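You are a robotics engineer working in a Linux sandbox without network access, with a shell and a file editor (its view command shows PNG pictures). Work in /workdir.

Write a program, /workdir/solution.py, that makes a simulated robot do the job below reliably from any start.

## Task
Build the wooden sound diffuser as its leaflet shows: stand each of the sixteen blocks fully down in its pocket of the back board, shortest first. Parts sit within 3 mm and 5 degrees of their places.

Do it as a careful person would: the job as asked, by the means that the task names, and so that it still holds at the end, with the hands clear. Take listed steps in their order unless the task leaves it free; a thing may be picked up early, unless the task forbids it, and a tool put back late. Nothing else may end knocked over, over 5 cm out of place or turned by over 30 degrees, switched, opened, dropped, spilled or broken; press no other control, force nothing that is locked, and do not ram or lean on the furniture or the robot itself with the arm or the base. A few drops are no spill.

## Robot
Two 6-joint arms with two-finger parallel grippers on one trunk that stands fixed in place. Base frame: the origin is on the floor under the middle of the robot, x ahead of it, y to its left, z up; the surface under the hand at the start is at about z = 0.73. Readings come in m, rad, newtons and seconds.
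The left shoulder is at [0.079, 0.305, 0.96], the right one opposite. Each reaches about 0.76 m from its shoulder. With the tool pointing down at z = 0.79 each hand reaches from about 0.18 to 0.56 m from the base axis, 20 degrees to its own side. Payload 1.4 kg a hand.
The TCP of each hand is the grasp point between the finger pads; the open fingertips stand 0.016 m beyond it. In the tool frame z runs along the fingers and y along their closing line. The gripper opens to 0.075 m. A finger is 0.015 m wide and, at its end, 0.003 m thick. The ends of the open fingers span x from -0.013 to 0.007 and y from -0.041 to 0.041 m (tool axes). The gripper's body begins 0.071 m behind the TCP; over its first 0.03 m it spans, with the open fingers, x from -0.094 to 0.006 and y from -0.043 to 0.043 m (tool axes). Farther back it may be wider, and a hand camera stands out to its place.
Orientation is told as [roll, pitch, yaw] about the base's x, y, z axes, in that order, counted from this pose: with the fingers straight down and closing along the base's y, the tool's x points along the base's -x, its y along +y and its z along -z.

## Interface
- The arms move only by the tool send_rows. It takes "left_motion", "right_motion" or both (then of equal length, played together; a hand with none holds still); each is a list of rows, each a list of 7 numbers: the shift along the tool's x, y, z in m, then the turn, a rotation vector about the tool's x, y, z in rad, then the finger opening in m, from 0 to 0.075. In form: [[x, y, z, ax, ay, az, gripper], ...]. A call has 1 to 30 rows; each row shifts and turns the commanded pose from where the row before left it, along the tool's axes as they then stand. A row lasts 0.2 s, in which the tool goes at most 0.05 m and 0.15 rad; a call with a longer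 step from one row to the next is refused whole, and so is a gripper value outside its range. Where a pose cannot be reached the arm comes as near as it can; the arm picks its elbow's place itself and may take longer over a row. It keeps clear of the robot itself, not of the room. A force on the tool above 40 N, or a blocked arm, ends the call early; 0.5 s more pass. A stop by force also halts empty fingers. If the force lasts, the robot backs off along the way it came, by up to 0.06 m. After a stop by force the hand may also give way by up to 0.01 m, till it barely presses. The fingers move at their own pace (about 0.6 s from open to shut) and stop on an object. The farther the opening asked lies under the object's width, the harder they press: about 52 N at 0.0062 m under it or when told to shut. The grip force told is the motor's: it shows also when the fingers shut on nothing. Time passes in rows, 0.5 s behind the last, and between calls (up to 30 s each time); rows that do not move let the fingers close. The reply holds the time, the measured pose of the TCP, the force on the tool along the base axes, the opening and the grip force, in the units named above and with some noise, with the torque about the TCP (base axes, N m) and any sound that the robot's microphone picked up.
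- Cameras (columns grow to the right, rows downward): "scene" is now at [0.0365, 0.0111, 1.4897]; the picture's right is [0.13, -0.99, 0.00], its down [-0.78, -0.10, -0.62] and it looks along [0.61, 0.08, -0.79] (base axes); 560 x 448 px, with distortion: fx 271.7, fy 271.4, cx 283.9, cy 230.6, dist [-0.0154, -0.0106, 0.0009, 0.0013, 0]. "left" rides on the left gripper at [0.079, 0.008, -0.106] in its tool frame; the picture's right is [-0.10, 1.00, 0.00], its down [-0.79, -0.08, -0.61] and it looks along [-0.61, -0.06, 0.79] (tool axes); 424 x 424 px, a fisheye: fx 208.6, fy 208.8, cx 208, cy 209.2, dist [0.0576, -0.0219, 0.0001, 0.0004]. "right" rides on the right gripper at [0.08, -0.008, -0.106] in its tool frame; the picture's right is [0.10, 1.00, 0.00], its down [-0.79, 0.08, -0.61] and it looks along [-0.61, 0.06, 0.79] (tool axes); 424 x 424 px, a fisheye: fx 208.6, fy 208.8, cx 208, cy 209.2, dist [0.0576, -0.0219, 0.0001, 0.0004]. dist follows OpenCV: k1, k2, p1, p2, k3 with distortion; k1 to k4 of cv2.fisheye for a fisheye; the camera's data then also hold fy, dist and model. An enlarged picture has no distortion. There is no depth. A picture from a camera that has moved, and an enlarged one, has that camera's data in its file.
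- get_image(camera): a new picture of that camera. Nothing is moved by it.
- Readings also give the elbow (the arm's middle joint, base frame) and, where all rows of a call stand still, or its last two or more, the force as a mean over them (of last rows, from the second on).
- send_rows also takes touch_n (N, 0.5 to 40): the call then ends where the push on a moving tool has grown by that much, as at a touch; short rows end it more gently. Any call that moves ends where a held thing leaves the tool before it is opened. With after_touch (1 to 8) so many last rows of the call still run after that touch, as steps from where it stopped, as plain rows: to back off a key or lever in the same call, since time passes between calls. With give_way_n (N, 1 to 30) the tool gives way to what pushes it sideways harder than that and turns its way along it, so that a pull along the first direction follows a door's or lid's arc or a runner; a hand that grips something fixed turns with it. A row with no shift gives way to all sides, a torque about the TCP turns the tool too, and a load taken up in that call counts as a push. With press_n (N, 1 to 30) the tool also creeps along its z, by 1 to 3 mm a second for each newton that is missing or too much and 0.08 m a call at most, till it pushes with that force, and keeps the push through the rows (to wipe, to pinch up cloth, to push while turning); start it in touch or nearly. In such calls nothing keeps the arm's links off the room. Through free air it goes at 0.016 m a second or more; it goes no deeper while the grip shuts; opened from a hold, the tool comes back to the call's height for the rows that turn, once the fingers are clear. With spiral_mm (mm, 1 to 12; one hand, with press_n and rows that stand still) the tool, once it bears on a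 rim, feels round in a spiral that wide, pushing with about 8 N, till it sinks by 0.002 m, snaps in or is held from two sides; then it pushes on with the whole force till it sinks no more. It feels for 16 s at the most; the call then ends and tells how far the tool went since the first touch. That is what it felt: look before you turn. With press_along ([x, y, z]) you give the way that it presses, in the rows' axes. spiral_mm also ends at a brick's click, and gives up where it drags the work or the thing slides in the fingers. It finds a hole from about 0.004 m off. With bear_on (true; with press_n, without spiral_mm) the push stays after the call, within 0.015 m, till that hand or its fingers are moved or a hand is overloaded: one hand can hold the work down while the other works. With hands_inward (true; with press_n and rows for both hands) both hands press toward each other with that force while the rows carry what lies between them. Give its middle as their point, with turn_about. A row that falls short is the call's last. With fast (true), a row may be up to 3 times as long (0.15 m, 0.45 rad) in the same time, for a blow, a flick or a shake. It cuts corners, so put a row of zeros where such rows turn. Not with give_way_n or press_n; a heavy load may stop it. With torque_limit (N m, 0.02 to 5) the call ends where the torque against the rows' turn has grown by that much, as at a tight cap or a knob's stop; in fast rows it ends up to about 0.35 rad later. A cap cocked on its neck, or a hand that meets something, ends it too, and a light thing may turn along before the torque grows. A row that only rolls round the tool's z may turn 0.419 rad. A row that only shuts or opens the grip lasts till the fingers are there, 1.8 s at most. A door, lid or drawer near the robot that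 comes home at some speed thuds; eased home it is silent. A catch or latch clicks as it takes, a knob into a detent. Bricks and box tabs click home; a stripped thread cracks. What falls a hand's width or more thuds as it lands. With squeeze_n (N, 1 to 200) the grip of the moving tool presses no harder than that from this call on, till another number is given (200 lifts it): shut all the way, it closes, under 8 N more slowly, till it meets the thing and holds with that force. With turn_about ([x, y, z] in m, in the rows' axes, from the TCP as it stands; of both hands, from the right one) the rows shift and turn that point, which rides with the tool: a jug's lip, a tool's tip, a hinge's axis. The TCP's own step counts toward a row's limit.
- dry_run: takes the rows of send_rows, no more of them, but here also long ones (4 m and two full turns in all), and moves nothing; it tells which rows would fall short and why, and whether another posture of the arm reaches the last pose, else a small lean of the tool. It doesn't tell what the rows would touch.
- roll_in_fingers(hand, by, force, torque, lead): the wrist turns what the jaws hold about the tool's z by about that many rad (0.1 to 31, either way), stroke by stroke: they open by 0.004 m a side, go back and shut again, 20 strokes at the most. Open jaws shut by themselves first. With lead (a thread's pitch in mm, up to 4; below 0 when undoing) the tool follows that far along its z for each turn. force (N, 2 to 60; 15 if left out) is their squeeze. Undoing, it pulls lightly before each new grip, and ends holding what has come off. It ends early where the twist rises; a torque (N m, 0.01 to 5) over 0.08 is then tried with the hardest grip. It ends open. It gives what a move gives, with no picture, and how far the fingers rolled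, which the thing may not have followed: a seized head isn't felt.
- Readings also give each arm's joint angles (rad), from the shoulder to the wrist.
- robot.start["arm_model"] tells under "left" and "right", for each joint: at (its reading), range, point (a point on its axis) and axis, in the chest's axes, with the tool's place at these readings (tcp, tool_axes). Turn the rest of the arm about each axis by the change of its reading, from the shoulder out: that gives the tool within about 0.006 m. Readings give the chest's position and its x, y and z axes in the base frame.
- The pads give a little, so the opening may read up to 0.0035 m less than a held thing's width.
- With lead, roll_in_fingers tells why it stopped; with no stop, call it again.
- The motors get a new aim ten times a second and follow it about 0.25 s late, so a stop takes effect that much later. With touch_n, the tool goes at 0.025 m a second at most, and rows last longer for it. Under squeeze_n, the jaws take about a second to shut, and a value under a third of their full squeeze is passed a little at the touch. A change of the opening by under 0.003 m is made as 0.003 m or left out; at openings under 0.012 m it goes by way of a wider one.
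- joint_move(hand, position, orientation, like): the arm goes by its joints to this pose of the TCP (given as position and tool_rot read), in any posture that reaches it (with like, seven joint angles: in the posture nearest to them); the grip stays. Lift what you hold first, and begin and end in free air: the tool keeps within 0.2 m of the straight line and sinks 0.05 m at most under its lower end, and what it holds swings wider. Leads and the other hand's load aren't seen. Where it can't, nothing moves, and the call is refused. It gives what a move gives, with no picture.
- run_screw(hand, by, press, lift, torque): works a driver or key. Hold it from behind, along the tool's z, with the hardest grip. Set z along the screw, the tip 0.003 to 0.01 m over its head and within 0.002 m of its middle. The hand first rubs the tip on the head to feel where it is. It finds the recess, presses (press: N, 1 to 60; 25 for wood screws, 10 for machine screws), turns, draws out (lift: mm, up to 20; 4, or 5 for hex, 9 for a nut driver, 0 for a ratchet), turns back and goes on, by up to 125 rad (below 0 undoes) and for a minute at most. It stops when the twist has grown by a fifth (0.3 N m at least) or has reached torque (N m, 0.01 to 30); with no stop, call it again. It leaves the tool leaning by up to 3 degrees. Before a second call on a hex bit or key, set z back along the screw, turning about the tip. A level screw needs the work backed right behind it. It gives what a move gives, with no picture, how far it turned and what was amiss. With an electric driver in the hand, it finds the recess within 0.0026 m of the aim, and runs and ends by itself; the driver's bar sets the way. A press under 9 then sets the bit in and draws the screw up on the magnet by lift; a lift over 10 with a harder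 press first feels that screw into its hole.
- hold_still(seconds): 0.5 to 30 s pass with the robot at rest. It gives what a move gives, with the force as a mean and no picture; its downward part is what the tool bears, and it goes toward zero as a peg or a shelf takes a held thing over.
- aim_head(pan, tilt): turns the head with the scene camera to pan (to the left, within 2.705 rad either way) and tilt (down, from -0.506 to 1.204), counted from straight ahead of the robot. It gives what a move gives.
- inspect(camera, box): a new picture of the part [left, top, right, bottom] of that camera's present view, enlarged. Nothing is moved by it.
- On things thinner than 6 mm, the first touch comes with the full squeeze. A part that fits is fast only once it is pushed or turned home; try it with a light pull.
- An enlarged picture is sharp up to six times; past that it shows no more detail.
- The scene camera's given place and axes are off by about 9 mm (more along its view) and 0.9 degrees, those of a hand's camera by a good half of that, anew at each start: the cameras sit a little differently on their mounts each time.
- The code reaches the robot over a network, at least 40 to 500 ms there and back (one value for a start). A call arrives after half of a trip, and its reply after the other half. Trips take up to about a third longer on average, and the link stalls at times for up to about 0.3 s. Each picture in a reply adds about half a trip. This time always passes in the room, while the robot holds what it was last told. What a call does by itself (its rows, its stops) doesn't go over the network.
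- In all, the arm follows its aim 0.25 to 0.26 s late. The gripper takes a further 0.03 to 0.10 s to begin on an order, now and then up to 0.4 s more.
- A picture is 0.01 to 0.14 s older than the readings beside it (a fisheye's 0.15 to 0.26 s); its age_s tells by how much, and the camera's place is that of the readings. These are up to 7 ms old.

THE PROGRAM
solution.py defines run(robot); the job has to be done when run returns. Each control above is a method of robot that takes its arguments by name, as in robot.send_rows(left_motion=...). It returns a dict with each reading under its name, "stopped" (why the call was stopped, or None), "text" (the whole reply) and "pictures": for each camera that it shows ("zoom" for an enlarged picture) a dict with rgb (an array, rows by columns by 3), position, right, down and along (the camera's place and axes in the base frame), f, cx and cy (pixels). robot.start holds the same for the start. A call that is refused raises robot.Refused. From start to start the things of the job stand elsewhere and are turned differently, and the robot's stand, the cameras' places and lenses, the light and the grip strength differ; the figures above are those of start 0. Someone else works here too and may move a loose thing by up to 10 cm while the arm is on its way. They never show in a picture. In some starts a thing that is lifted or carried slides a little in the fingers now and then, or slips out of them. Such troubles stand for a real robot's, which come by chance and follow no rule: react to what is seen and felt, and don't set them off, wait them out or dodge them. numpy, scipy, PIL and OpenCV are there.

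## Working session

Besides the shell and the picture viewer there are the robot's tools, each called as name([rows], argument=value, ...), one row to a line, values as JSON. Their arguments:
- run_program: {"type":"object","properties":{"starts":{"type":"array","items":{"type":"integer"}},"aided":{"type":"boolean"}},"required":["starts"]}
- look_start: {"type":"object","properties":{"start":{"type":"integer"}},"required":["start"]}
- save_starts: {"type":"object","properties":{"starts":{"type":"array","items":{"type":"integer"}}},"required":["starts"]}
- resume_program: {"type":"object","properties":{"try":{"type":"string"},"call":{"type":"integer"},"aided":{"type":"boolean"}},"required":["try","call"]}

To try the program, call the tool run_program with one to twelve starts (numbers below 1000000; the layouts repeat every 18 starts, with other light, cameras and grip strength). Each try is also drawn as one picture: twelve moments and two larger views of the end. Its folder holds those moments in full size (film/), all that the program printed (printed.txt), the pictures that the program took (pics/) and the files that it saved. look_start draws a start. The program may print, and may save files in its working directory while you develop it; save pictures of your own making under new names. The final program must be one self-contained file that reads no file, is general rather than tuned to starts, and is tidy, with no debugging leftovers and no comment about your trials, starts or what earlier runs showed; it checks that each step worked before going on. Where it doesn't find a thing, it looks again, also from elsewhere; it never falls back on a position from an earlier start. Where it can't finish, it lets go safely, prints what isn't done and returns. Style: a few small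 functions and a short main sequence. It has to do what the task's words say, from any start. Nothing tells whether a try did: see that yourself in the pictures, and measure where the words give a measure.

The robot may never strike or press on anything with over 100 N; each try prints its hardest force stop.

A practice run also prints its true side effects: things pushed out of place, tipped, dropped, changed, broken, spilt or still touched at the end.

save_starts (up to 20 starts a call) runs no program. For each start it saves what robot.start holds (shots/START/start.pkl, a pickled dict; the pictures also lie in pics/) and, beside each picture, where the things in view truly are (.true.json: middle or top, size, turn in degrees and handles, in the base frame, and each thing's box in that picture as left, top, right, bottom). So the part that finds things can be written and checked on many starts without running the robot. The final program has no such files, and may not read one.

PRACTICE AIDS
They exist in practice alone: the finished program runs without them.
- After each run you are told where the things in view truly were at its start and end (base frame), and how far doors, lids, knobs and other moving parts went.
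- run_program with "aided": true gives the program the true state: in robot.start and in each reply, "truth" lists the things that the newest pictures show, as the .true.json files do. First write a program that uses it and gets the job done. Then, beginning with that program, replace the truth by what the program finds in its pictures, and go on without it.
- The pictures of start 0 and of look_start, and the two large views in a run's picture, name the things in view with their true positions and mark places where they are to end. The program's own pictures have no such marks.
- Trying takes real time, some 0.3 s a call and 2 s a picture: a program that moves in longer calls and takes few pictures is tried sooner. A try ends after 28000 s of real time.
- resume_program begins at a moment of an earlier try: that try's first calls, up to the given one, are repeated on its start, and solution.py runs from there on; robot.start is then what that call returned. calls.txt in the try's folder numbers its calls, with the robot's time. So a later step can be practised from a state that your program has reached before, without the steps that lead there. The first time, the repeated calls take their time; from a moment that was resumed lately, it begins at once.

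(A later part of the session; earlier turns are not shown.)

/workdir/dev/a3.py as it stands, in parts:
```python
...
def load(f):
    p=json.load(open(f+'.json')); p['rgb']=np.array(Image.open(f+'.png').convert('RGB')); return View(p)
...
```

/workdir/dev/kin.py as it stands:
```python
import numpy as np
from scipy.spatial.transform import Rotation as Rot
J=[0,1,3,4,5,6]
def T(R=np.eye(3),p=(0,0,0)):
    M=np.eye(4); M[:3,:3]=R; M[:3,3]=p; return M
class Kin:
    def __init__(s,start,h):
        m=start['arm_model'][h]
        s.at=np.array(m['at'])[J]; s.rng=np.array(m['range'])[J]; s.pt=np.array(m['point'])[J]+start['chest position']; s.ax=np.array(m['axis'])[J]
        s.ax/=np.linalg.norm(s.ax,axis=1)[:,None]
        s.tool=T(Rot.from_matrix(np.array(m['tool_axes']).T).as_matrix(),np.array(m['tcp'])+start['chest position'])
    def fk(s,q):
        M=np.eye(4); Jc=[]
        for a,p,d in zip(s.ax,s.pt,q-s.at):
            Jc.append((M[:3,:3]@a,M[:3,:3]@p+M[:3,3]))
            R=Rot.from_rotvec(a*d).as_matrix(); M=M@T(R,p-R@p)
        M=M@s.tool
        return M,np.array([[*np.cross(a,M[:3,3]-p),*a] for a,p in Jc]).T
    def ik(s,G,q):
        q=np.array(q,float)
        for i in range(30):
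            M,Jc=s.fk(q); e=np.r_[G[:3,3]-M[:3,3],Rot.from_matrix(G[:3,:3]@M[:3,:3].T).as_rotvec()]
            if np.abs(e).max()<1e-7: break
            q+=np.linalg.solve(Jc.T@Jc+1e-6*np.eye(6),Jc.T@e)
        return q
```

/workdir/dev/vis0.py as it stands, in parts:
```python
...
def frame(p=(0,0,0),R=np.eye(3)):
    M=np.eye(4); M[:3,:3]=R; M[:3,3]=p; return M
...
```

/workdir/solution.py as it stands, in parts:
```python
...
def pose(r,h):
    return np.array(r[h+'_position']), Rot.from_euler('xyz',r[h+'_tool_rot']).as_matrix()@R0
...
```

View /workdir/dev/z.png

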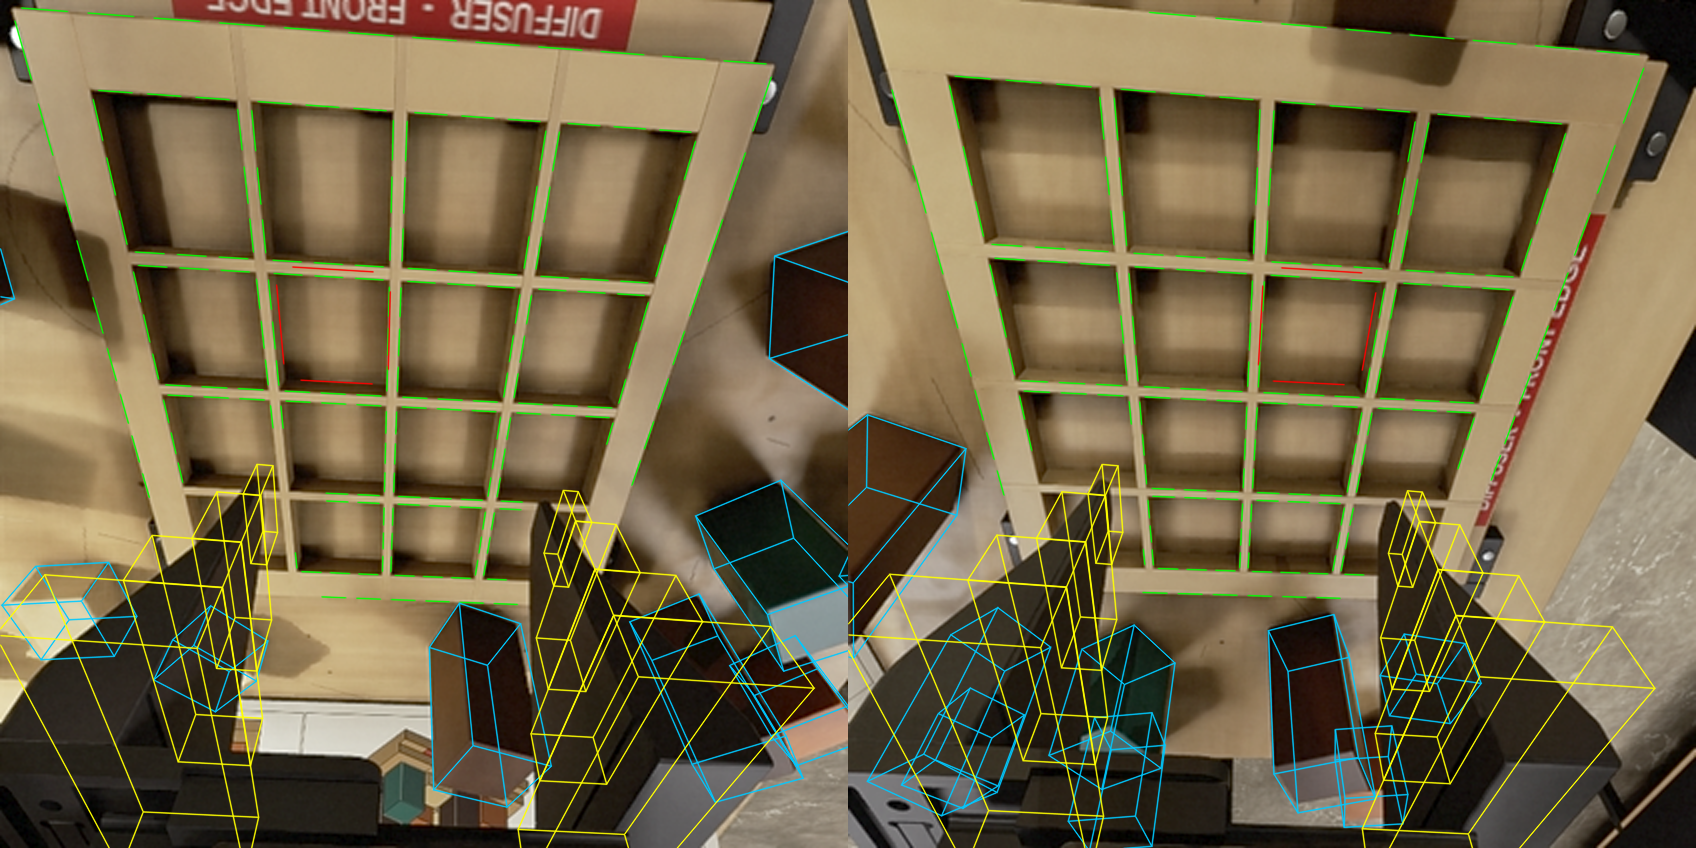

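```bash
cd /workdir; cat > dev/a5.py <<'EOF'
import sys,json,pickle; sys.path.insert(0,'dev')
from vis0 import *
from kin import Kin,J
st=pickle.load(open('shots/0/start.pkl','rb')); K=Kin(st,'right')
res=pickle.load(open('dev/cal0.pkl','rb'))
A=[];b=[]
for r,tt,tool in res:
    q=K.ik(tool,np.array(r['right_joint angles'])[J]); M,Jc=K.fk(q); R=tool[:3,:3]
    A.append(np.c_[Jc,np.block([[R,0*R],[0*R,R]]),np.eye(6)[:,:3]]); b.append(np.r_[tt[:3,3]-tool[:3,3],Rot.from_matrix(tt[:3,:3]@R.T).as_rotvec()])
A=np.array(A);b=np.array(b); w=1/np.array([.001]*3+[.004]*3); pr=1/np.array([.03]*6+[.005]*3+[.01]*3+[.005]*3)
def solve(idx):
    AA=(A[idx]*w[:,None]).reshape(-1,15); return np.linalg.solve(AA.T@AA+np.diag(pr**2),AA.T@(b[idx]*w).ravel())
x=solve(list(range(len(A)))); print(x)
for i in range(len(A)):
    print(np.round((b[i]-A[i]@x)*1e3,1), np.round((b[i]-A[i]@solve(list(range(i))))*1e3,1) if i else '')
EOF
python3 dev/a5.py
cat > dev/a6.py <<'EOF'
import sys,json,pickle; sys.path.insert(0,'dev')
from vis0 import *
R0=np.diag([-1.,1,-1])
def ori(yaw,lean): return Rot.from_euler('ZY',[yaw,-lean],degrees=True).as_matrix()@R0
def ik(M,side):
    R=M[:3,:3]; W=M[:3,3]-R@[0.044,0,0.1663]-[0.06,0.3*side,0.96]
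    a=np.arctan2(W[1],W[0]); Q=Rot.from_euler('z',-a).as_matrix()@R
    z=Q[:,2]; pitch=np.arctan2(-z[2],z[0])   # 90deg = down
    q5=np.arccos(z[1]); r=np.hypot(W[0],W[1])-0.02-0.074*np.cos(pitch); h=W[2]+0.074*np.sin(pitch)
    d=np.hypot(r,h); l1,l2=0.264,np.hypot(.245,.06)
    if d>=l1+l2: return None
    q1=np.pi/2-np.arctan2(h,r)-np.arccos((l1*l1+d*d-l2*l2)/2/l1/d)
    q3=np.pi-np.arccos((l1*l1+l2*l2-d*d)/2/l1/l2)+np.arctan2(.06,.245)
    q4=pitch+np.pi/2-q1-q3
    ax=np.array([np.sin(pitch),0,np.cos(pitch)])
    q6=np.arctan2(ax@Q[:,1],-ax@Q[:,0])
    return np.array([-side*a,q1,q3,q4,q5 if side<0 else np.pi-q5,q6*-side]),l1+l2-d
def ok(p,yaw,lean,side):
    for dz in(0,0.06):
        s=ik(frame(np.array(p)+[0,0,dz],ori(yaw,lean)),side)
        if s is None or s[1]<0.006 or abs(s[0][3])>1.47 or abs(s[0][5])>1.98: return False
    return True
if __name__=='__main__':
    print(ik(frame([.42,-.04,.84],ori(90,20)),-1), ik(frame([.3071,.3793,.9473],ori(0,0)),1), ik(frame([.42,-.04,.84],ori(0,20)),-1))
    for s in range(18):
        T={}
        for c in ['scene','left','right']:
            for t in json.load(open(f'shots/{s}/pics/000_{c}.true.json'))['things']: T[tuple(t['centre'])]=t
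        out=[]
        for t in T.values():
            p=[*t['centre'][:2],t['foot_top_z'][1]]
            m=[min([l for l in range(0,65,5) for k in range(4) if ok(p,t['yaw']+90*k,l,side)]+[99]) for side in(1,-1)]
            out.append(t['name'][0]+'%d/%d'%tuple(m))
        print(s,' '.join(sorted(out)).replace('99','-'))
    for x in(.25,.3,.35,.4,.45,.5,.55,.6):
        print(x,[tuple(min([l for l in range(0,65,5) for k in range(4) if ok([x,y,.78],90*k,l,side)]+[99]) for side in(1,-1)) for y in(.06,0,-.06,-.12)])
EOF
python3 dev/a6.py
```

```text
[-0.0031  0.0052  0.0106  0.0097 -0.0097  0.0325  0.0057  0.0032 -0.0034 -0.0092  0.0013  0.0031  0.006  -0.0032  0.0018]
[ 0.4 -0.5 -0.2 -1.5 -0.8  0.1] 
[ 0.5  1.2  0.8 -1.9 -3.7 -0.3] [ 0.7  1.8  2.8 -2.4 -2.2 -2.3]
[-0.5 -1.  -0.5 -0.2  1.3  3.2] [-0.8 -0.7 -1.2  3.5  3.2  5.5]
[-0.9  0.6  0.9 -3.   0.1  1.2] [  0.4  -5.5   0.6 -14.    5.2   0.9]
[ 0.3 -0.3 -0.1  0.8 -0.8 -3.9] [ 0.7 -1.4 -0.8  2.8 -1.1 -4.8]
[0.4 0.7 0.5 0.6 0.1 2.2] [1.2 1.1 0.9 1.1 1.5 2.2]
[-0.2 -1.  -1.6  0.2  1.8 -1.9] [-1.3 -1.6 -2.7  1.1  2.  -2.1]
[-0.4  1.6  0.3  0.4 -1.3  1.1] [-0.1  1.9  0.3  1.5 -1.6  1.3]
[ 0.2 -0.5  0.2  2.2 -0.2 -0.9] [ 0.4 -0.8  0.1  2.9 -0.2 -1. ]
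[ 0.5 -0.9 -0.2  1.3  0.3  0. ] [ 0.6 -1.  -0.3  1.5  0.4  0. ]
(array([ 0.5965,  0.6634,  1.4879,  0.7886,  1.2839, -0.945 ]), np.float64(0.09719282682939306)) (array([-0.266 ,  0.1209,  1.8272,  1.1935,  1.5708, -0.266 ]), np.float64(0.15407820409354117)) (array([0.6466, 0.6304, 1.5491, 0.6794, 1.7783, 0.6169]), np.float64(0.10659896486539189))
0 d0/20 d20/50 d35/40 d40/0 o0/35 o20/- o25/0 o-/0 p0/0 p55/20 p-/0 p-/15 t0/35 t0/- t50/0 t-/0
1 d0/20 d0/45 d45/25 d-/0 o25/55 o35/40 o45/0 o-/0 p0/25 p0/35 p-/0 p-/20 t0/0 t25/0 t35/0 t50/0
2 d0/0 d0/20 d55/30 d-/0 o0/35 o0/45 o55/0 o55/0 p0/15 p25/50 p-/0 p-/15 t0/40 t35/0 t35/35 t45/0
3 d0/60 d25/- d60/15 d60/45 o0/- o40/55 o-/25 o-/35 p0/0 p0/35 p0/35 p45/0 t0/20 t0/- t30/0 t35/-
4 d0/0 d0/35 d50/0 d55/0 o0/15 o15/15 o20/0 o55/0 p0/0 p0/40 p30/0 p50/0 t0/30 t20/0 t25/0 t-/0
5 d0/0 d0/55 d45/30 d55/0 o25/0 o30/35 o-/0 o-/20 p0/30 p0/- p-/0 p-/20 t0/35 t25/50 t45/0 t60/0
6 d0/30 d0/35 d45/0 d-/0 o0/20 o0/35 o20/0 o35/0 p0/0 p0/55 p50/0 p55/0 t0/- t25/20 t40/0 t40/0
7 d0/20 d25/- d40/0 d40/35 o0/20 o0/60 o-/0 o-/0 p0/40 p0/50 p-/15 p-/35 t0/40 t25/60 t30/0 t-/0
8 d0/30 d0/30 d25/- d-/0 o0/35 o25/0 o40/25 o-/25 p0/0 p0/40 p30/45 p-/0 t30/60 t40/- t45/0 t-/0
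9 d0/45 d0/- d55/0 d-/25 o0/0 o50/40 o60/5 o-/0 p0/20 p0/25 p60/35 p-/35 t0/35 t40/0 t40/55 t55/0
10 d0/35 d0/40 d0/- d-/0 o0/25 o35/0 o45/0 o-/5 p0/25 p45/30 p-/0 p-/15 t25/0 t25/- t30/45 t60/0
11 d0/20 d0/35 d0/50 d-/15 o0/25 o40/30 o55/0 o-/0 p0/0 p30/- p45/0 p-/15 t0/45 t25/45 t30/0 t60/0
12 d0/0 d0/0 d45/25 d-/0 o0/35 o20/30 o45/0 o-/0 p0/20 p0/30 p35/0 p45/5 t0/25 t0/55 t25/0 t-/0
13 d0/0 d0/15 d35/0 d-/0 o0/45 o40/35 o-/0 o-/20 p0/25 p0/25 p20/- p45/0 t0/45 t30/45 t45/30 t60/0
14 d0/25 d0/40 d-/0 d-/15 o0/40 o0/50 o-/0 o-/0 p0/0 p0/15 p35/0 p40/0 t25/- t30/0 t35/40 t-/0
15 d0/0 d0/20 d45/0 d-/0 o0/0 o0/60 o25/0 o40/0 p0/0 p0/0 p0/30 p0/40 t0/30 t0/35 t30/0 t35/0
16 d0/25 d0/35 d-/15 d-/50 o0/10 o40/0 o45/45 o-/0 p0/50 p0/55 p-/0 p-/30 t0/40 t35/60 t60/0 t60/0
17 d0/0 d30/0 d35/0 d40/0 o0/45 o5/20 o60/0 o60/0 p0/15 p0/15 p40/0 p-/0 t0/25 t0/50 t30/0 t50/0
0.25 [(0, 0), (0, 0), (0, 0), (0, 0)]
0.3 [(0, 0), (0, 0), (0, 0), (0, 0)]
0.35 [(0, 0), (0, 0), (0, 0), (10, 0)]
0.4 [(0, 5), (0, 0), (5, 0), (20, 0)]
0.45 [(0, 20), (5, 5), (20, 0), (30, 0)]
0.5 [(5, 30), (20, 20), (30, 5), (45, 0)]
0.55 [(20, 40), (30, 30), (40, 20), (55, 0)]
0.6 [(30, 50), (40, 40), (50, 30), (99, 25)]
```

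```bash
cd /workdir; df -h . | tail -1; cat > dev/arm1.py <<'EOF'
import numpy as np, cv2, itertools, pickle
from scipy.spatial.transform import Rotation as Rot
np.set_printoptions(precision=1,suppress=True,linewidth=200)
inv=np.linalg.inv
def frame(p=(0,0,0),rv=(0,0,0)):
    M=np.eye(4); M[:3,:3]=Rot.from_rotvec(rv).as_matrix(); M[:3,3]=p; return M
def twist(v): return frame(v[:3],v[3:])
def untwist(M): return np.r_[M[:3,3],Rot.from_matrix(M[:3,:3]).as_rotvec()]
def apply(M,P): return P@M[:3,:3].T+M[:3,3]
DOWN=frame(rv=(0,np.pi,0))
LINKS=np.array([(0,0,0),(0.02,0,0),(0,0,0.264),(0.245,0,0.06),(0,0,-0.074),(0,0,0)])
AXES=np.eye(3)[[2,1,1,1,0,2]]
TOOL=frame((-0.044,0,-0.1663))@DOWN
def ori(p,yaw,lean): return frame(p,(0,0,np.radians(yaw)))@frame(rv=(0,-np.radians(lean),0))@DOWN
class Arm:
    def __init__(s,robot,name):
        s.robot,s.name=robot,name; s.root=np.array([0.06,0.3 if name=='left' else -0.3,0.96]); s.gap=0.075
        s.read(robot.start); s.cmd=s.fk(s.q); s.lag=np.array([[-1],[1]])*np.array([.008,.015,.014,.010,.009,.011]); s.log=[]
    def fk(s,q,jac=False):
        M=frame(s.root); A=[]
        for l,a,x in zip(LINKS,AXES,q):
            M=M@frame(l,a*x); A.append((M[:3,:3]@a,M[:3,3]))
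        M=M@TOOL
        return np.array([[*np.cross(a,M[:3,3]-p),*a] for a,p in A]).T if jac else M
    def ik(s,M):
        W=M@inv(TOOL); x,y,z=W[:3,3]-s.root; q0=np.arctan2(y,x)
        pitch,q4,q5=(Rot.from_rotvec([0,0,-q0])*Rot.from_matrix(W[:3,:3])).as_euler('YXZ')
        r,h=np.hypot(x,y)-0.02+0.074*np.sin(pitch),z+0.074*np.cos(pitch); a,b=0.264,np.hypot(.245,.06)
        e=np.arccos(np.clip((r*r+h*h-a*a-b*b)/(2*a*b),-1,1))
        q1=np.arctan2(r,h)-np.arctan2(b*np.sin(e),a+b*np.cos(e)); q2=e-np.arctan2(.245,.06)
        return np.array([q0,q1,q2,pitch-q1-q2,q4,q5])
    def read(s,r):
        s.r=r; M=frame(r[s.name+'_position'],Rot.from_euler('xyz',r[s.name+'_tool_rot']).as_rotvec())@DOWN
        s.q=s.ik(M); s.pose=M
    def send(s,qs,**k):
        rows=[]
        for q in qs:
            M=s.fk(q); rows.append([*map(float,untwist(inv(s.cmd)@M)),s.gap]); s.cmd=M
        for i in range(0,len(rows),30): s.read(s.robot.send_rows(**{s.name+'_motion':rows[i:i+30]},**k))
        s.log.append((s.ik(s.cmd),s.q,s.r[s.name+'_force'],s.r[s.name+'_torque']))
        if s.r['stopped']: print('STOP',s.r['stopped'])
    def go(s,M,speed=1.0,rest=3):
        q0,q1=s.q,s.ik(M); d=untwist(inv(s.fk(q0))@M)
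        n=int(np.ceil(max(np.linalg.norm(d[:3])/0.03,np.linalg.norm(d[3:])/0.1)/speed+1e-9))
        way=(q1>q0).astype(int); lag=s.lag[way,range(6)]
        s.send([q0+lag]*(n>1)+[q0+(q1-q0)*(i+1)/n+lag for i in range(n)]+[q1+lag]*rest)
        new=q1+lag-s.q
        s.lag[way,range(6)]=np.clip(new,lag-0.004,lag+0.004)
        e=np.r_[(s.pose-M)[:3,3]*1e3,np.degrees(Rot.from_matrix(s.pose[:3,:3]@M[:3,:3].T).as_rotvec())]
        print('%.1f'%s.r['time'],'err',e,'qerr',(s.q-q1)*1e3,'lag',new*1e3)
EOF
cat dev/arm1.py > solution.py; cat >> solution.py <<'EOF'
def run(robot):
    R=Arm(robot,'right'); L=Arm(robot,'left'); L.go(ori([.28,.45,.97],0,10))
    rng=np.random.default_rng(0)
    for P,yaw,lean in [([.42,-.04,.86],0,10),([.5,-.05,.87],0,30),([.38,-.12,.86],90,0)]:
        print('new'); R.go(ori(np.array(P)+[0,0,.05],yaw,lean+10),rest=0)
        for i in range(3): R.go(ori(P,yaw,lean))
        for k in range(2):
            Q=P+rng.normal(0,.0015,3); y=yaw+rng.normal()
            print('step')
            for i in range(2): R.go(ori(Q,y,lean),rest=2)
        print('down')
        for dz in (.002,.004,.008,.016): R.go(ori(Q-[0,0,dz],y,lean),rest=2)
    print('jm')
    for P in ([.38,-.12,.9],[.38,-.12,.9],[.4,-.2,.9]):
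        M=ori(P,45,10); t=R.r['time']
        R.read(robot.joint_move(hand='right',position=P,orientation=list(Rot.from_matrix((M@inv(DOWN))[:3,:3]).as_euler('xyz')))); R.cmd=M
        print(R.r['time']-t,(R.q-R.ik(M))*1e3); R.read(robot.hold_still(seconds=1)); print((R.q-R.ik(M))*1e3)
    q=R.ik(M)
    for sg in (1,-1,1,-1):
        R.send([q+sg*0.03]*6); print(sg,(q+sg*0.03-R.q)*1e3)
    A=[];b=[]
    for qc,q,F,T in R.log: A.append(qc-q); b.append(R.fk(q,True).T@np.r_[F,T])
    A,b=np.array(A),np.array(b); print('K',-(A*b).sum(0)/(A*A).sum(0))
EOF
```

```text
/dev/vda        252G  1.4G   80G   2% /
```

run_program(starts=[0], aided=true)

```text
start 0: the program crashed; ended at 71 s after 45 calls; force stops 0; side effects: none; picture: runs/004_start0/film.png
truly, at the start (base frame, m): pale diffuser block middle [0.551, -0.213, 0.745], turned 97.0 degrees; pale diffuser block middle [0.586, -0.146, 0.745], turned -133.0 degrees; pale diffuser block middle [0.306, 0.13, 0.745], turned -100.0 degrees; pale diffuser block middle [0.592, -0.324, 0.745], turned 144.0 degrees; orange diffuser block middle [0.592, 0.196, 0.755], turned 45.0 degrees; orange diffuser block middle [0.454, -0.336, 0.755], turned 69.0 degrees; orange diffuser block middle [0.293, -0.2, 0.755], turned 63.0 degrees; orange diffuser block middle [0.327, 0.224, 0.755], turned -82.0 degrees; teal diffuser block middle [0.488, 0.133, 0.765], turned -56.0 degrees; teal diffuser block middle [0.46, -0.266, 0.765], turned -25.0 degrees; teal diffuser block middle [0.319, -0.296, 0.765], turned 146.0 degrees; teal diffuser block middle [0.494, 0.214, 0.765], turned 100.0 degrees; dark diffuser block middle [0.376, -0.213, 0.775], turned -95.0 degrees; dark diffuser block middle [0.562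, 0.122, 0.775], turned -144.0 degrees; dark diffuser block middle [0.378, 0.118, 0.775], turned 22.0 degrees; dark diffuser block middle [0.574, 0.005, 0.775], turned -111.0 degrees
truly, at the end (base frame, m): pale diffuser block middle [0.551, -0.213, 0.745], turned 97.0 degrees; pale diffuser block middle [0.586, -0.146, 0.745], turned -133.0 degrees; pale diffuser block middle [0.306, 0.13, 0.745], turned -100.0 degrees; pale diffuser block middle [0.592, -0.324, 0.745], turned 144.0 degrees; orange diffuser block middle [0.592, 0.196, 0.755], turned 45.0 degrees; orange diffuser block middle [0.454, -0.336, 0.755], turned 69.0 degrees; orange diffuser block middle [0.293, -0.2, 0.755], turned 63.0 degrees; orange diffuser block middle [0.327, 0.224, 0.755], turned -82.0 degrees; teal diffuser block middle [0.488, 0.133, 0.765], turned -56.0 degrees; teal diffuser block middle [0.46, -0.266, 0.765], turned -25.0 degrees; teal diffuser block middle [0.319, -0.296, 0.765], turned 146.0 degrees; teal diffuser block middle [0.494, 0.214, 0.765], turned 100.0 degrees; dark diffuser block middle [0.376, -0.213, 0.775], turned -95.0 degrees; dark diffuser block middle [0.562, 0.122, 0.775], turned -144.0 degrees; dark diffuser block middle [0.378, 0.118, 0.775], turned 22.0 degrees; dark diffuser block middle [0.574, 0.005, 0.775], turned -111.0 degrees
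6.9  17.3  34.9]
46.1 err [-0.7 -2.3 -3.7 -0.3  0.6  0.2] qerr [-4.5  8.4  3.5  0.   2.1  7.7] lag [  9.   14.3   7.2  -7.2 -10.9 -15.6]
47.7 err [ 0.4 -0.4  0.  -0.  -0.1 -0.2] qerr [-1.2 -0.6  0.9 -2.  -1.2 -2.6] lag [  9.7 -25.3 -19.   -5.2  -9.7  -9.3]
49.3 err [-1.6  0.4 -1.1  0.2  0.6  0. ] qerr [-0.3  3.  -0.6  4.   8.2  0.5] lag [ 10.   15.7 -18.4  11.3   9.1   9.9]
step
50.6 err [-0.1  0.8  0.7  0.2 -0.1 -0.1] qerr [ 0.8 -3.   1.1 -2.   2.2 -1.8] lag [  9.2 -22.3   6.1  -3.3 -11.9  11.7]
52.0 err [ 1.  -2.4  0.2 -0.2 -0.1 -0.1] qerr [-4.8 -1.4  2.1 -0.2 -4.4  3.8] lag [ -2.2  17.  -20.6  11.6  -7.5   7.9]
step
53.3 err [ 0.2  1.4  0.9  0.3 -0.2  0.3] qerr [ 2.1 -4.2  1.9 -3.8  1.8  3.9] lag [  7.1  21.3 -22.5   0.6  11.4 -13.2]
54.7 err [ 1.1 -0.5  0.8  0.   0.  -0.1] qerr [-2.8  1.1 -5.2  4.   0.   1.9] lag [ -0.2  19.9 -17.3   7.6  -7.9 -15.1]
down
56.0 err [-1.1  0.2  0.4 -0.1  0.1 -0.1] qerr [ 2.3 -1.5  1.1  2.4 -1.1 -3.3] lag [  4.8  21.4   5.   -1.8  -6.8 -11.8]
57.4 err [-1.3 -0.9 -0.6 -0.1  0.4 -0.2] qerr [-1.3  1.5  0.6  4.8  2.4 -1.7] lag [ 1.1 20.   4.3 -6.6  9.1  9.6]
58.7 err [ 0.7  1.3  0.3 -0.1 -0.   0.2] qerr [ 2.5  4.8 -8.4  4.8 -1.6  1.5] lag [  2.2  15.2  12.8 -10.7  -5.2   8. ]
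60.1 err [ 0.6  0.7 -0.1  0.2 -0.1 -0.1] qerr [-0.1  0.3 -0.5 -3.1  1.3 -0.8] lag [  1.2  15.7   8.9  -6.8   7.7 -11. ]
jm
1.1999999999999957 [  3.3   9.9   9.3 -10.6 -13.5  93.5]
[ 3.6 11.3  5.8 -6.8 -9.7  8.3]
1.0 [ 3.3  9.9  7.8 -9.3 -9.1  8.6]
[ 3.1 10.   6.8 -8.4 -9.1  8.7]
1.0999999999999943 [  0.5  24.  -12.6  -6.2 -20.7 -42.8]
[ -1.9  22.2 -12.   -5.6  -9.9 -10. ]
1 [ 6.8  5.7  9.8  8.2 13.6 10. ]
Traceback (most recent call last):
  File "solution.py", line 70, in run
    R.send([q+sg*0.03]*6); print(sg,(q+sg*0.03-R.q)*1e3)
    ~~~~~~^^^^^^^^^^^^^^^
  File "solution.py", line 39, in send
    for i in range(0,len(rows),30): s.read(s.robot.send_rows(**{s.name+'_motion':rows[i:i+30]},**k))
                                           ~~~~~~~~~~~~~~~~~^^^^^^^^^^^^^^^^^^^^^^^^^^^^^^^^^^^^^^^
Refused: row 1 steps farther than a row can; nothing moved
```

```bash
cd /workdir; head -30 runs/004_start0/printed.txt
```

```text
2.1 err [-1.   1.2 -0.8 -0.   0.1  0.1] qerr [ 5.1  0.7  2.5 -1.6  0.4 -3.2] lag [  2.9 -15.7  11.5  -8.4  -9.4  -7.8]
new
5.5 err [-5.6 -1.8 -2.  -0.4  1.1  1.3] qerr [ 1.6 -4.8 13.2  7.  11.5 19.1] lag [  6.4  19.8 -27.2 -17.  -20.5 -30.1]
7.5 err [-0.6 -0.6 -2.7 -0.2  0.1 -1. ] qerr [  0.1   2.5   6.6  -3.9  -4.7 -16.4] lag [ -8.1  16.5 -24.6  13.9  13.7   1.4]
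9.1 err [ 0.  -0.3  1.5  0.   0.1 -0.1] qerr [-0.9 -0.7 -4.8  6.9  0.7 -1.2] lag [ -7.2 -14.3 -17.2   7.   12.3  12.2]
10.7 err [-0.6  0.8 -2.4 -0.1 -0.1  0.4] qerr [ 3.3  2.   6.2 -8.7 -1.9  3.7] lag [  3.2  14.5   7.8  -5.3 -11.1   8.5]
step
12.0 err [-0.3  0.6  0.1  0.3  0.2 -0.1] qerr [-0.9  0.5 -1.2  0.9  6.  -1. ] lag [ -6.3 -14.7 -16.8   9.    6.3 -10. ]
13.4 err [-0.4  0.8 -0.1 -0.   0.   0.1] qerr [ 1.8  1.2 -1.8  1.1  0.2 -0.7] lag [  1.3 -15.9  11.8 -11.1 -11.3   9.2]
step
14.7 err [-1.  -0.2 -1.  -0.2  0.3  0.1] qerr [ 0.6  3.3 -1.8  4.7  0.7  0.3] lag [  0.7 -19.3  13.6   4.3   7.6   8.9]
16.1 err [ 0.4 -2.  -1.7 -0.3  0.1 -0.3] qerr [-3.1  1.9  3.3 -1.  -3.5 -1.8] lag [ -3.2 -21.2  10.3 -10.1  -7.7  -8.2]
down
17.4 err [ 0.2  0.6  0.2  0.1 -0.1 -0. ] qerr [ 0.4 -0.5 -0.  -1.7  0.7 -0.7] lag [  0.3 -20.7  10.3  -8.4   6.9   9.7]
18.8 err [ 1.2 -0.7 -0.9  0.  -0.2  0. ] qerr [-2.1  0.1  3.2 -6.5 -1.5  2.8] lag [-1.1 14.4  7.1 -1.9 -6.2  6.8]
20.1 err [ 0.8  0.3  2.3  0.1 -0.2  0. ] qerr [-0.4 -2.9 -4.5  3.3 -0.1  1.3] lag [ 0.7 17.4 11.5 -7.7  7.  -9.5]
21.6 err [-0.1  0.2  1.   0.3 -0.3  0.1] qerr [ 0.1 -8.5 10.5 -9.4  1.2  1.1] lag [  0.6  25.9   0.6   1.7   5.8 -10.6]
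new
23.8 err [-6.3  3.7 -2.2  0.3  1.5  0.7] qerr [ 6.6  2.1 -5.4 24.4 18.6 -7.3] lag [ -7.7 -22.8  12.5 -28.1 -24.8  14.1]
25.7 err [ 0.1  0.2 -2.2 -0.2 -0.2  0.1] qerr [  1.8   1.9   6.7 -10.2  -4.2   2.4] lag [ -6.9  19.5 -23.5  15.2  10.  -13. ]
27.3 err [ 1.2  1.2  1.6  0.3 -0.3 -0.2] qerr [ 0.3 -1.1 -2.8 -2.7  0.3 -4.5] lag [ -7.2 -21.7 -18.1  11.7   9.5  -8.5]
28.8 err [ 0.  -0.2 -1.  -0.1  0.1 -0.1] qerr [-0.1  2.7 -1.2  0.9 -1.  -0.6] lag [-7.1 16.8 12.2 10.8 -9.2 11.4]
step
30.2 err [-0.4 -0.3 -1.8 -0.3  0.5  0.1] qerr [-0.5  7.7 -8.6 10.   1.8  1.7] lag [ -6.6 -29.4  20.9 -17.7   7.7   9.7]
31.6 err [-0.9 -0.5 -2.8 -0.1  0.1 -0. ] qerr [ 0.7  1.   8.9 -7.2 -1.6 -0.2] lag [ -0.  -26.7   7.3  -4.6  -7.6  -8.8]
step
32.9 err [-0.5 -0.3 -1.6  0.2  0.3  0. ] qerr [-1.8  2.1  1.7 -0.4  5.6 -0.4] lag [  1.8 -28.7 -19.8  11.3 -13.3  -8.4]
34.3 err [ 0.3 -0.8  0.6 -0.  -0.   0. ] qerr [-1.7 -1.8  0.9 -0.1  0.9  2.4] lag [  3.5 -26.9 -20.7  11.4 -12.5   7.2]
down
35.7 err [-1.8 -2.6 -3.4 -0.4  0.3 -0.2] qerr [-1.1  0.1 11.7 -2.9 -3.8  0.1] lag [ 4.6 16.7  0.5 -4.8 -8.7 -8.4]
```

```bash
cd /workdir; cat dev/arm1.py > solution.py; cat >> solution.py <<'EOF'
def run(robot):
    R=Arm(robot,'right'); L=Arm(robot,'left'); L.go(ori([.28,.45,.97],0,10))
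    out=[]
    for A,P,yaw,lean in [(R,[.45,-.04,.9],0,20)]:
        A.go(ori(P,yaw,lean),rest=0); q=A.ik(ori(P,yaw,lean)); A.log=[]
        seq=list(range(0,44,4))+list(range(44,-44,-2))+list(range(-44,44,2))+list(range(44,-44,-4))
        for k in seq: A.send([q+k*1e-3*np.array([1,1,-1,1,1,1])])
        out.append((q,A.log))
    pickle.dump(out,open('log.pkl','wb'))
EOF
```

```text
(no output)
```

run_program(starts=[0], aided=true)

```text
start 0: the program ran to its end; ended at 124 s after 123 calls; force stops 0; side effects: none; picture: runs/005_start0/film.png
truly, at the start (base frame, m): pale diffuser block middle [0.551, -0.213, 0.745], turned 97.0 degrees; pale diffuser block middle [0.586, -0.146, 0.745], turned -133.0 degrees; pale diffuser block middle [0.306, 0.13, 0.745], turned -100.0 degrees; pale diffuser block middle [0.592, -0.324, 0.745], turned 144.0 degrees; orange diffuser block middle [0.592, 0.196, 0.755], turned 45.0 degrees; orange diffuser block middle [0.454, -0.336, 0.755], turned 69.0 degrees; orange diffuser block middle [0.293, -0.2, 0.755], turned 63.0 degrees; orange diffuser block middle [0.327, 0.224, 0.755], turned -82.0 degrees; teal diffuser block middle [0.488, 0.133, 0.765], turned -56.0 degrees; teal diffuser block middle [0.46, -0.266, 0.765], turned -25.0 degrees; teal diffuser block middle [0.319, -0.296, 0.765], turned 146.0 degrees; teal diffuser block middle [0.494, 0.214, 0.765], turned 100.0 degrees; dark diffuser block middle [0.376, -0.213, 0.775], turned -95.0 degrees; dark diffuser block middle [0.562, 0.122, 0.775], turned -144.0 degrees; dark diffuser block middle [0.378, 0.118, 0.775], turned 22.0 degrees; dark diffuser block middle [0.574, 0.005, 0.775], turned -111.0 degrees
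truly, at the end (base frame, m): pale diffuser block middle [0.551, -0.213, 0.745], turned 97.0 degrees; pale diffuser block middle [0.586, -0.146, 0.745], turned -133.0 degrees; pale diffuser block middle [0.306, 0.13, 0.745], turned -100.0 degrees; pale diffuser block middle [0.592, -0.324, 0.745], turned 144.0 degrees; orange diffuser block middle [0.592, 0.196, 0.755], turned 45.0 degrees; orange diffuser block middle [0.454, -0.336, 0.755], turned 69.0 degrees; orange diffuser block middle [0.293, -0.2, 0.755], turned 63.0 degrees; orange diffuser block middle [0.327, 0.224, 0.755], turned -82.0 degrees; teal diffuser block middle [0.488, 0.133, 0.765], turned -56.0 degrees; teal diffuser block middle [0.46, -0.266, 0.765], turned -25.0 degrees; teal diffuser block middle [0.319, -0.296, 0.765], turned 146.0 degrees; teal diffuser block middle [0.494, 0.214, 0.765], turned 100.0 degrees; dark diffuser block middle [0.376, -0.213, 0.775], turned -95.0 degrees; dark diffuser block middle [0.562, 0.122, 0.775], turned -144.0 degrees; dark diffuser block middle [0.378, 0.118, 0.775], turned 22.0 degrees; dark diffuser block middle [0.574, 0.005, 0.775], turned -111.0 degrees
2.1 err [-1.   1.2 -0.8 -0.   0.1  0.1] qerr [ 5.1  0.7  2.5 -1.6  0.4 -3.2] lag [  2.9 -15.7  11.5  -8.4  -9.4  -7.8]
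5.5 err [-5.3 -0.7 -1.4 -0.4  0.9  1.4] qerr [ 3.5 -4.4 10.8  7.   9.1 18.7] lag [  4.5  19.4 -24.8 -17.  -18.1 -29.7]
```

```bash
cd /workdir; cat > dev/plot.py <<'EOF'
import numpy as np, cv2
def plot(series,w=550,h=400,title=''):
    im=np.full((h,w,3),255,np.uint8); X=np.concatenate([s[0] for s in series]); Y=np.concatenate([s[1] for s in series])
    x0,x1,y0,y1=X.min(),X.max(),Y.min(),Y.max(); f=lambda x,y:(int(40+(x-x0)/(x1-x0+1e-9)*(w-50)),int(h-25-(y-y0)/(y1-y0+1e-9)*(h-45)))
    st=lambda r:min([s*10**e for e in range(-3,4) for s in(1,2,5) if r/(s*10**e)<12])
    for y in np.arange(np.ceil(y0/st(y1-y0)),y1/st(y1-y0))*st(y1-y0): cv2.line(im,f(x0,y),f(x1,y),(220,)*3); cv2.putText(im,'%g'%round(y,3),(0,f(x0,y)[1]),0,.4,0)
    for x in np.arange(np.ceil(x0/st(x1-x0)),x1/st(x1-x0))*st(x1-x0): cv2.line(im,f(x,y0),f(x,y1),(220,)*3); cv2.putText(im,'%g'%round(x,3),(f(x,y0)[0],h-8),0,.4,0)
    for (x,y),c in zip(series,[(255,0,0),(0,0,255),(0,150,0),(0,0,0),(200,0,200),(0,180,180)]):
        P=[f(a,b) for a,b in zip(x,y)]; cv2.polylines(im,[np.array(P)],False,c,1,cv2.LINE_AA)
        for p in P: cv2.circle(im,p,2,c,-1)
    cv2.putText(im,title,(60,14),0,.5,0); return im
EOF
cat > dev/a7.py <<'EOF'
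import sys,pickle; sys.path.insert(0,'dev')
from plot import *
from arm1 import *
(q,log),=pickle.load(open('runs/005_start0/log.pkl','rb'))
C=np.array([l[0]-q for l in log])*1e3; Q=np.array([l[1]-q for l in log])*1e3
class Rb: start=pickle.load(open('shots/0/start.pkl','rb'))
A=Arm(Rb,'right'); tau=np.array([A.fk(l[1],True).T@np.r_[l[2],l[3]] for l in log])
for j in range(6): print(j,np.polyfit((C-Q)[:,j]*1e-3,tau[:,j],1).round(2).tolist())
ims=[plot([(C[:,j],Q[:,j])],title=str(j)) for j in range(6)]
cv2.imwrite('dev/z.png',np.vstack([np.hstack(ims[:3]),np.hstack(ims[3:])]))
EOF
python3 dev/a7.py
```

```text
0 [-36.91, -0.06]
1 [22.16, 0.11]
2 [-90.95, -0.39]
3 [75.99, -0.24]
4 [-10.7, 0.01]
5 [6.66, 0.01]
```

View /workdir/dev/z.png

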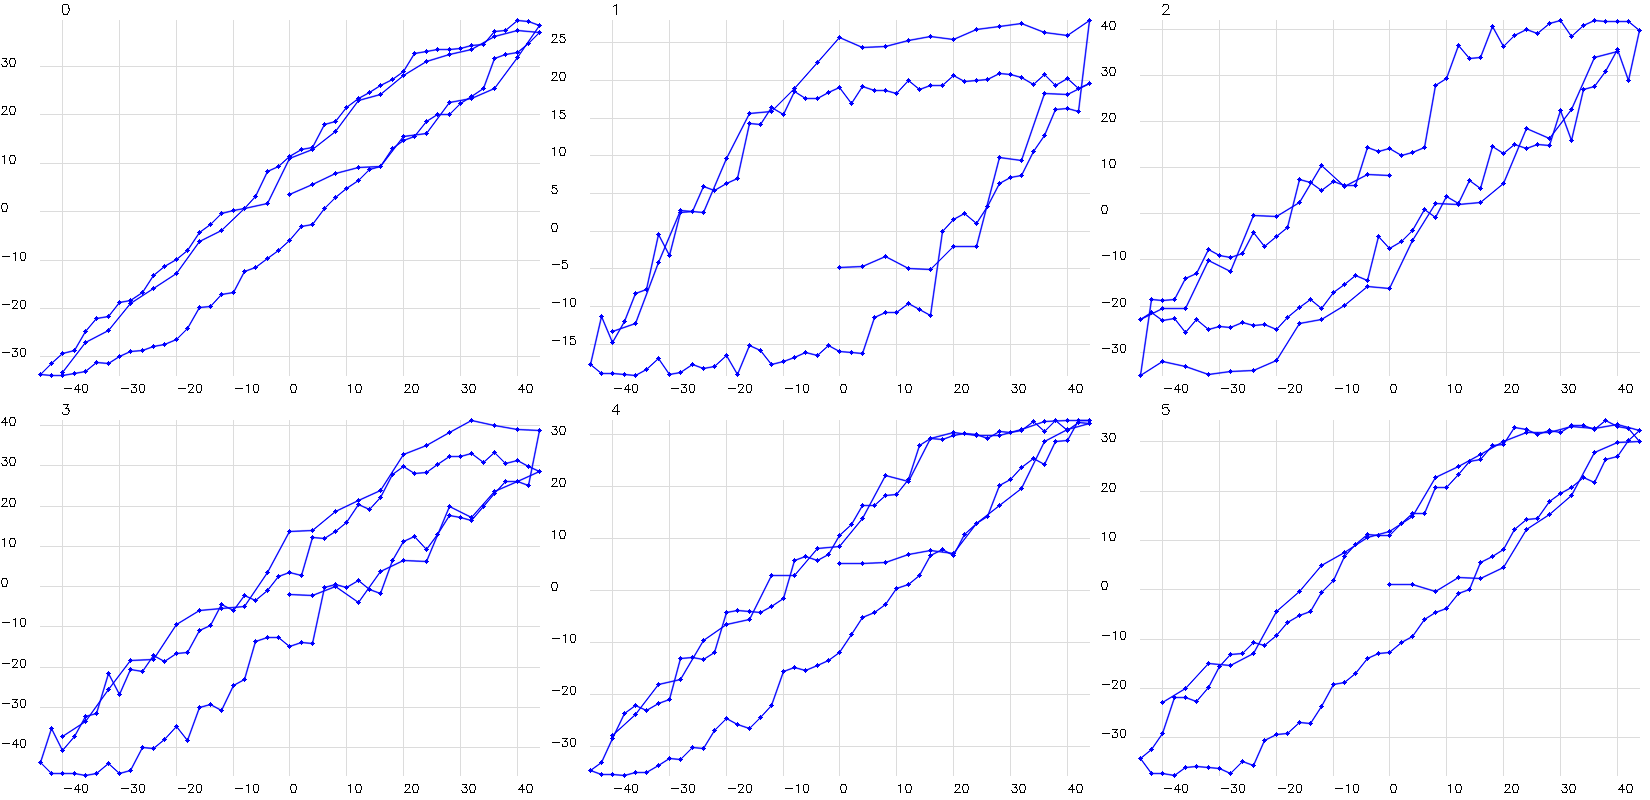

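```bash
cd /workdir; cat >> dev/a7.py <<'EOF'
Pc=np.array([untwist(inv(A.fk(q))@A.fk(l[0])) for l in log])*1e3; Pm=np.array([untwist(inv(A.fk(q))@A.fk(l[1])) for l in log])*1e3
t=np.arange(len(log))
ims=[plot([(t,Pc[:,j]),(t,Pm[:,j])],title='xyzabc'[j]) for j in (0,1,2)]+[plot([(t,C[:,j]),(t,Q[:,j]),(t,tau[:,j]/[80,80,80,10,10,10][j]*1e3)],title=str(j)) for j in (1,2,3)]
cv2.imwrite('dev/z.png',np.vstack([np.hstack(ims[:3]),np.hstack(ims[3:])]))
print(q)
EOF
python3 dev/a7.py | tail -1
```

```text
[ 0.6  0.7 -0.3 -0.6 -0.2 -0.6]
```

View /workdir/dev/z.png

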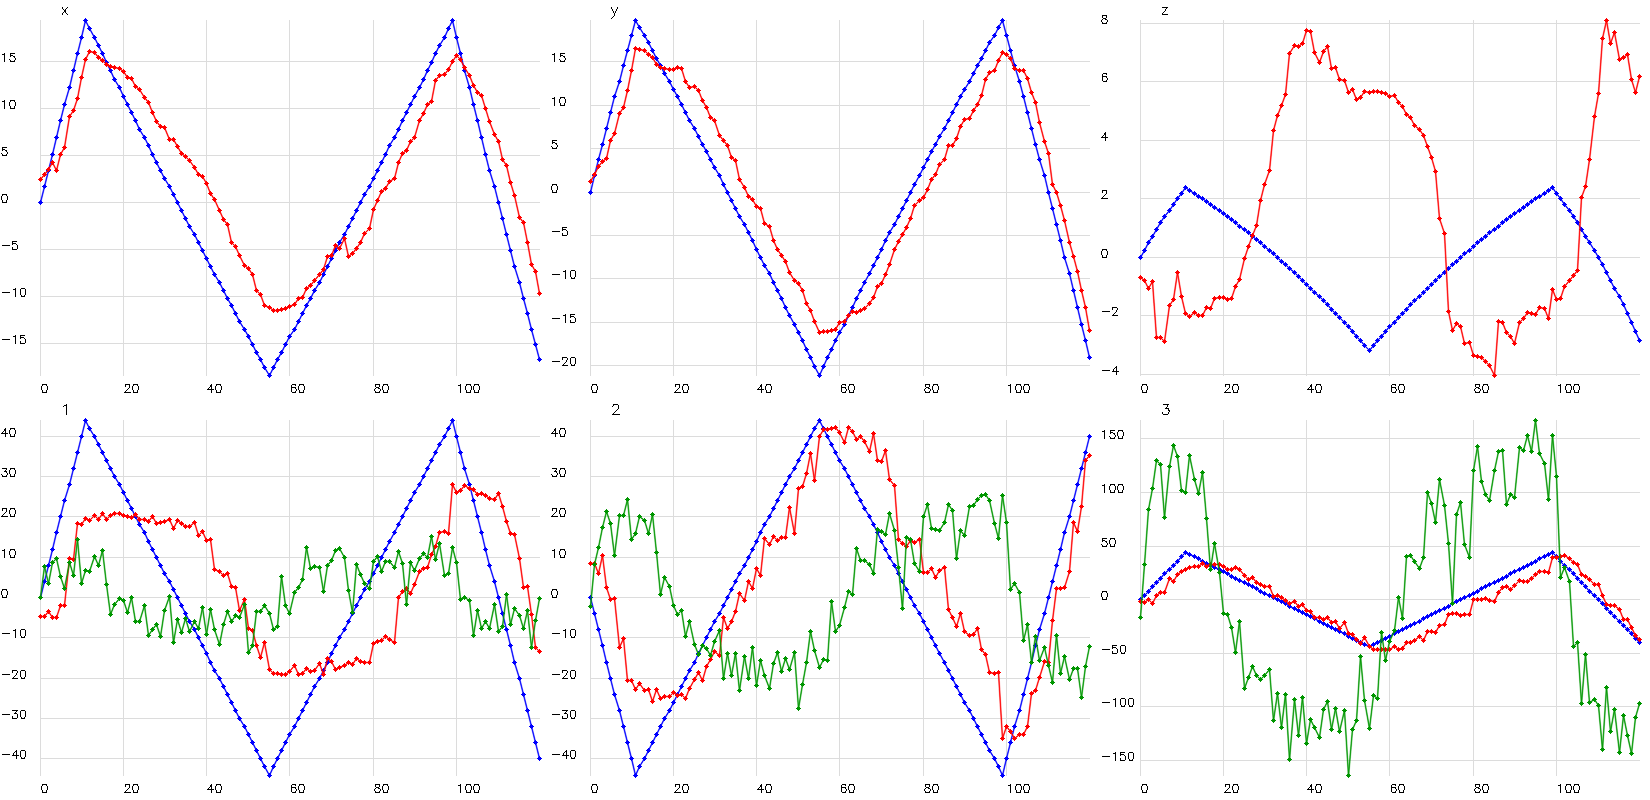

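```bash
cd /workdir; cat dev/arm1.py > solution.py; cat >> solution.py <<'EOF'
def run(robot):
    R=Arm(robot,'right'); L=Arm(robot,'left'); out=[]
    def pic(A,box,tag):
        out.append((tag,A.name,A.pose,A.gap,A.r[A.name+'_finger_gap'],robot.inspect(camera=A.name,box=box)['pictures']['zoom']))
    L.go(ori([.38,.0,.88],-20,0)); pic(L,[120,130,300,310],'f'); pic(L,[60,40,360,340],'b'); L.go(ori([.28,.4,.97],0,10))
    R.go(ori([.42,-.05,.88],0,0)); pic(R,[120,130,300,310],'f'); pic(R,[60,40,360,340],'b')
    pic(R,[120,170,190,240],'t');pic(R,[220,170,290,240],'t')
    for (x,y,h,yaw,lean) in [(.293,-.2,.05,63,0),(.376,-.213,.09,-5,20),(.551,-.213,.03,7,30)]:
        z=.73+h
        R.go(ori([x,y,.9],yaw,lean),rest=0); R.go(ori([x+.004,y,z+.04],yaw,lean)); pic(R,[110,90,310,290],'pre')
        R.go(ori([x+.004,y,z],yaw,lean),speed=.3); pic(R,[110,90,310,290],'at')
        R.gap=0.; R.send([R.q]); print(R.r['right_finger_gap'],R.r['right_grasp_force'])
        R.go(ori([x+.004,y,z+.04],yaw,lean)); pic(R,[140,130,280,270],'held'); print(R.r['right_finger_gap'],R.r['right_grasp_force'])
        R.go(ori([x+.004,y,z],yaw,lean),speed=.3); R.gap=.075; R.send([R.q]); R.go(ori([x,y,.9],yaw,lean),rest=0)
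    pickle.dump(out,open('log.pkl','wb'))
EOF
```

```text
(no output)
```

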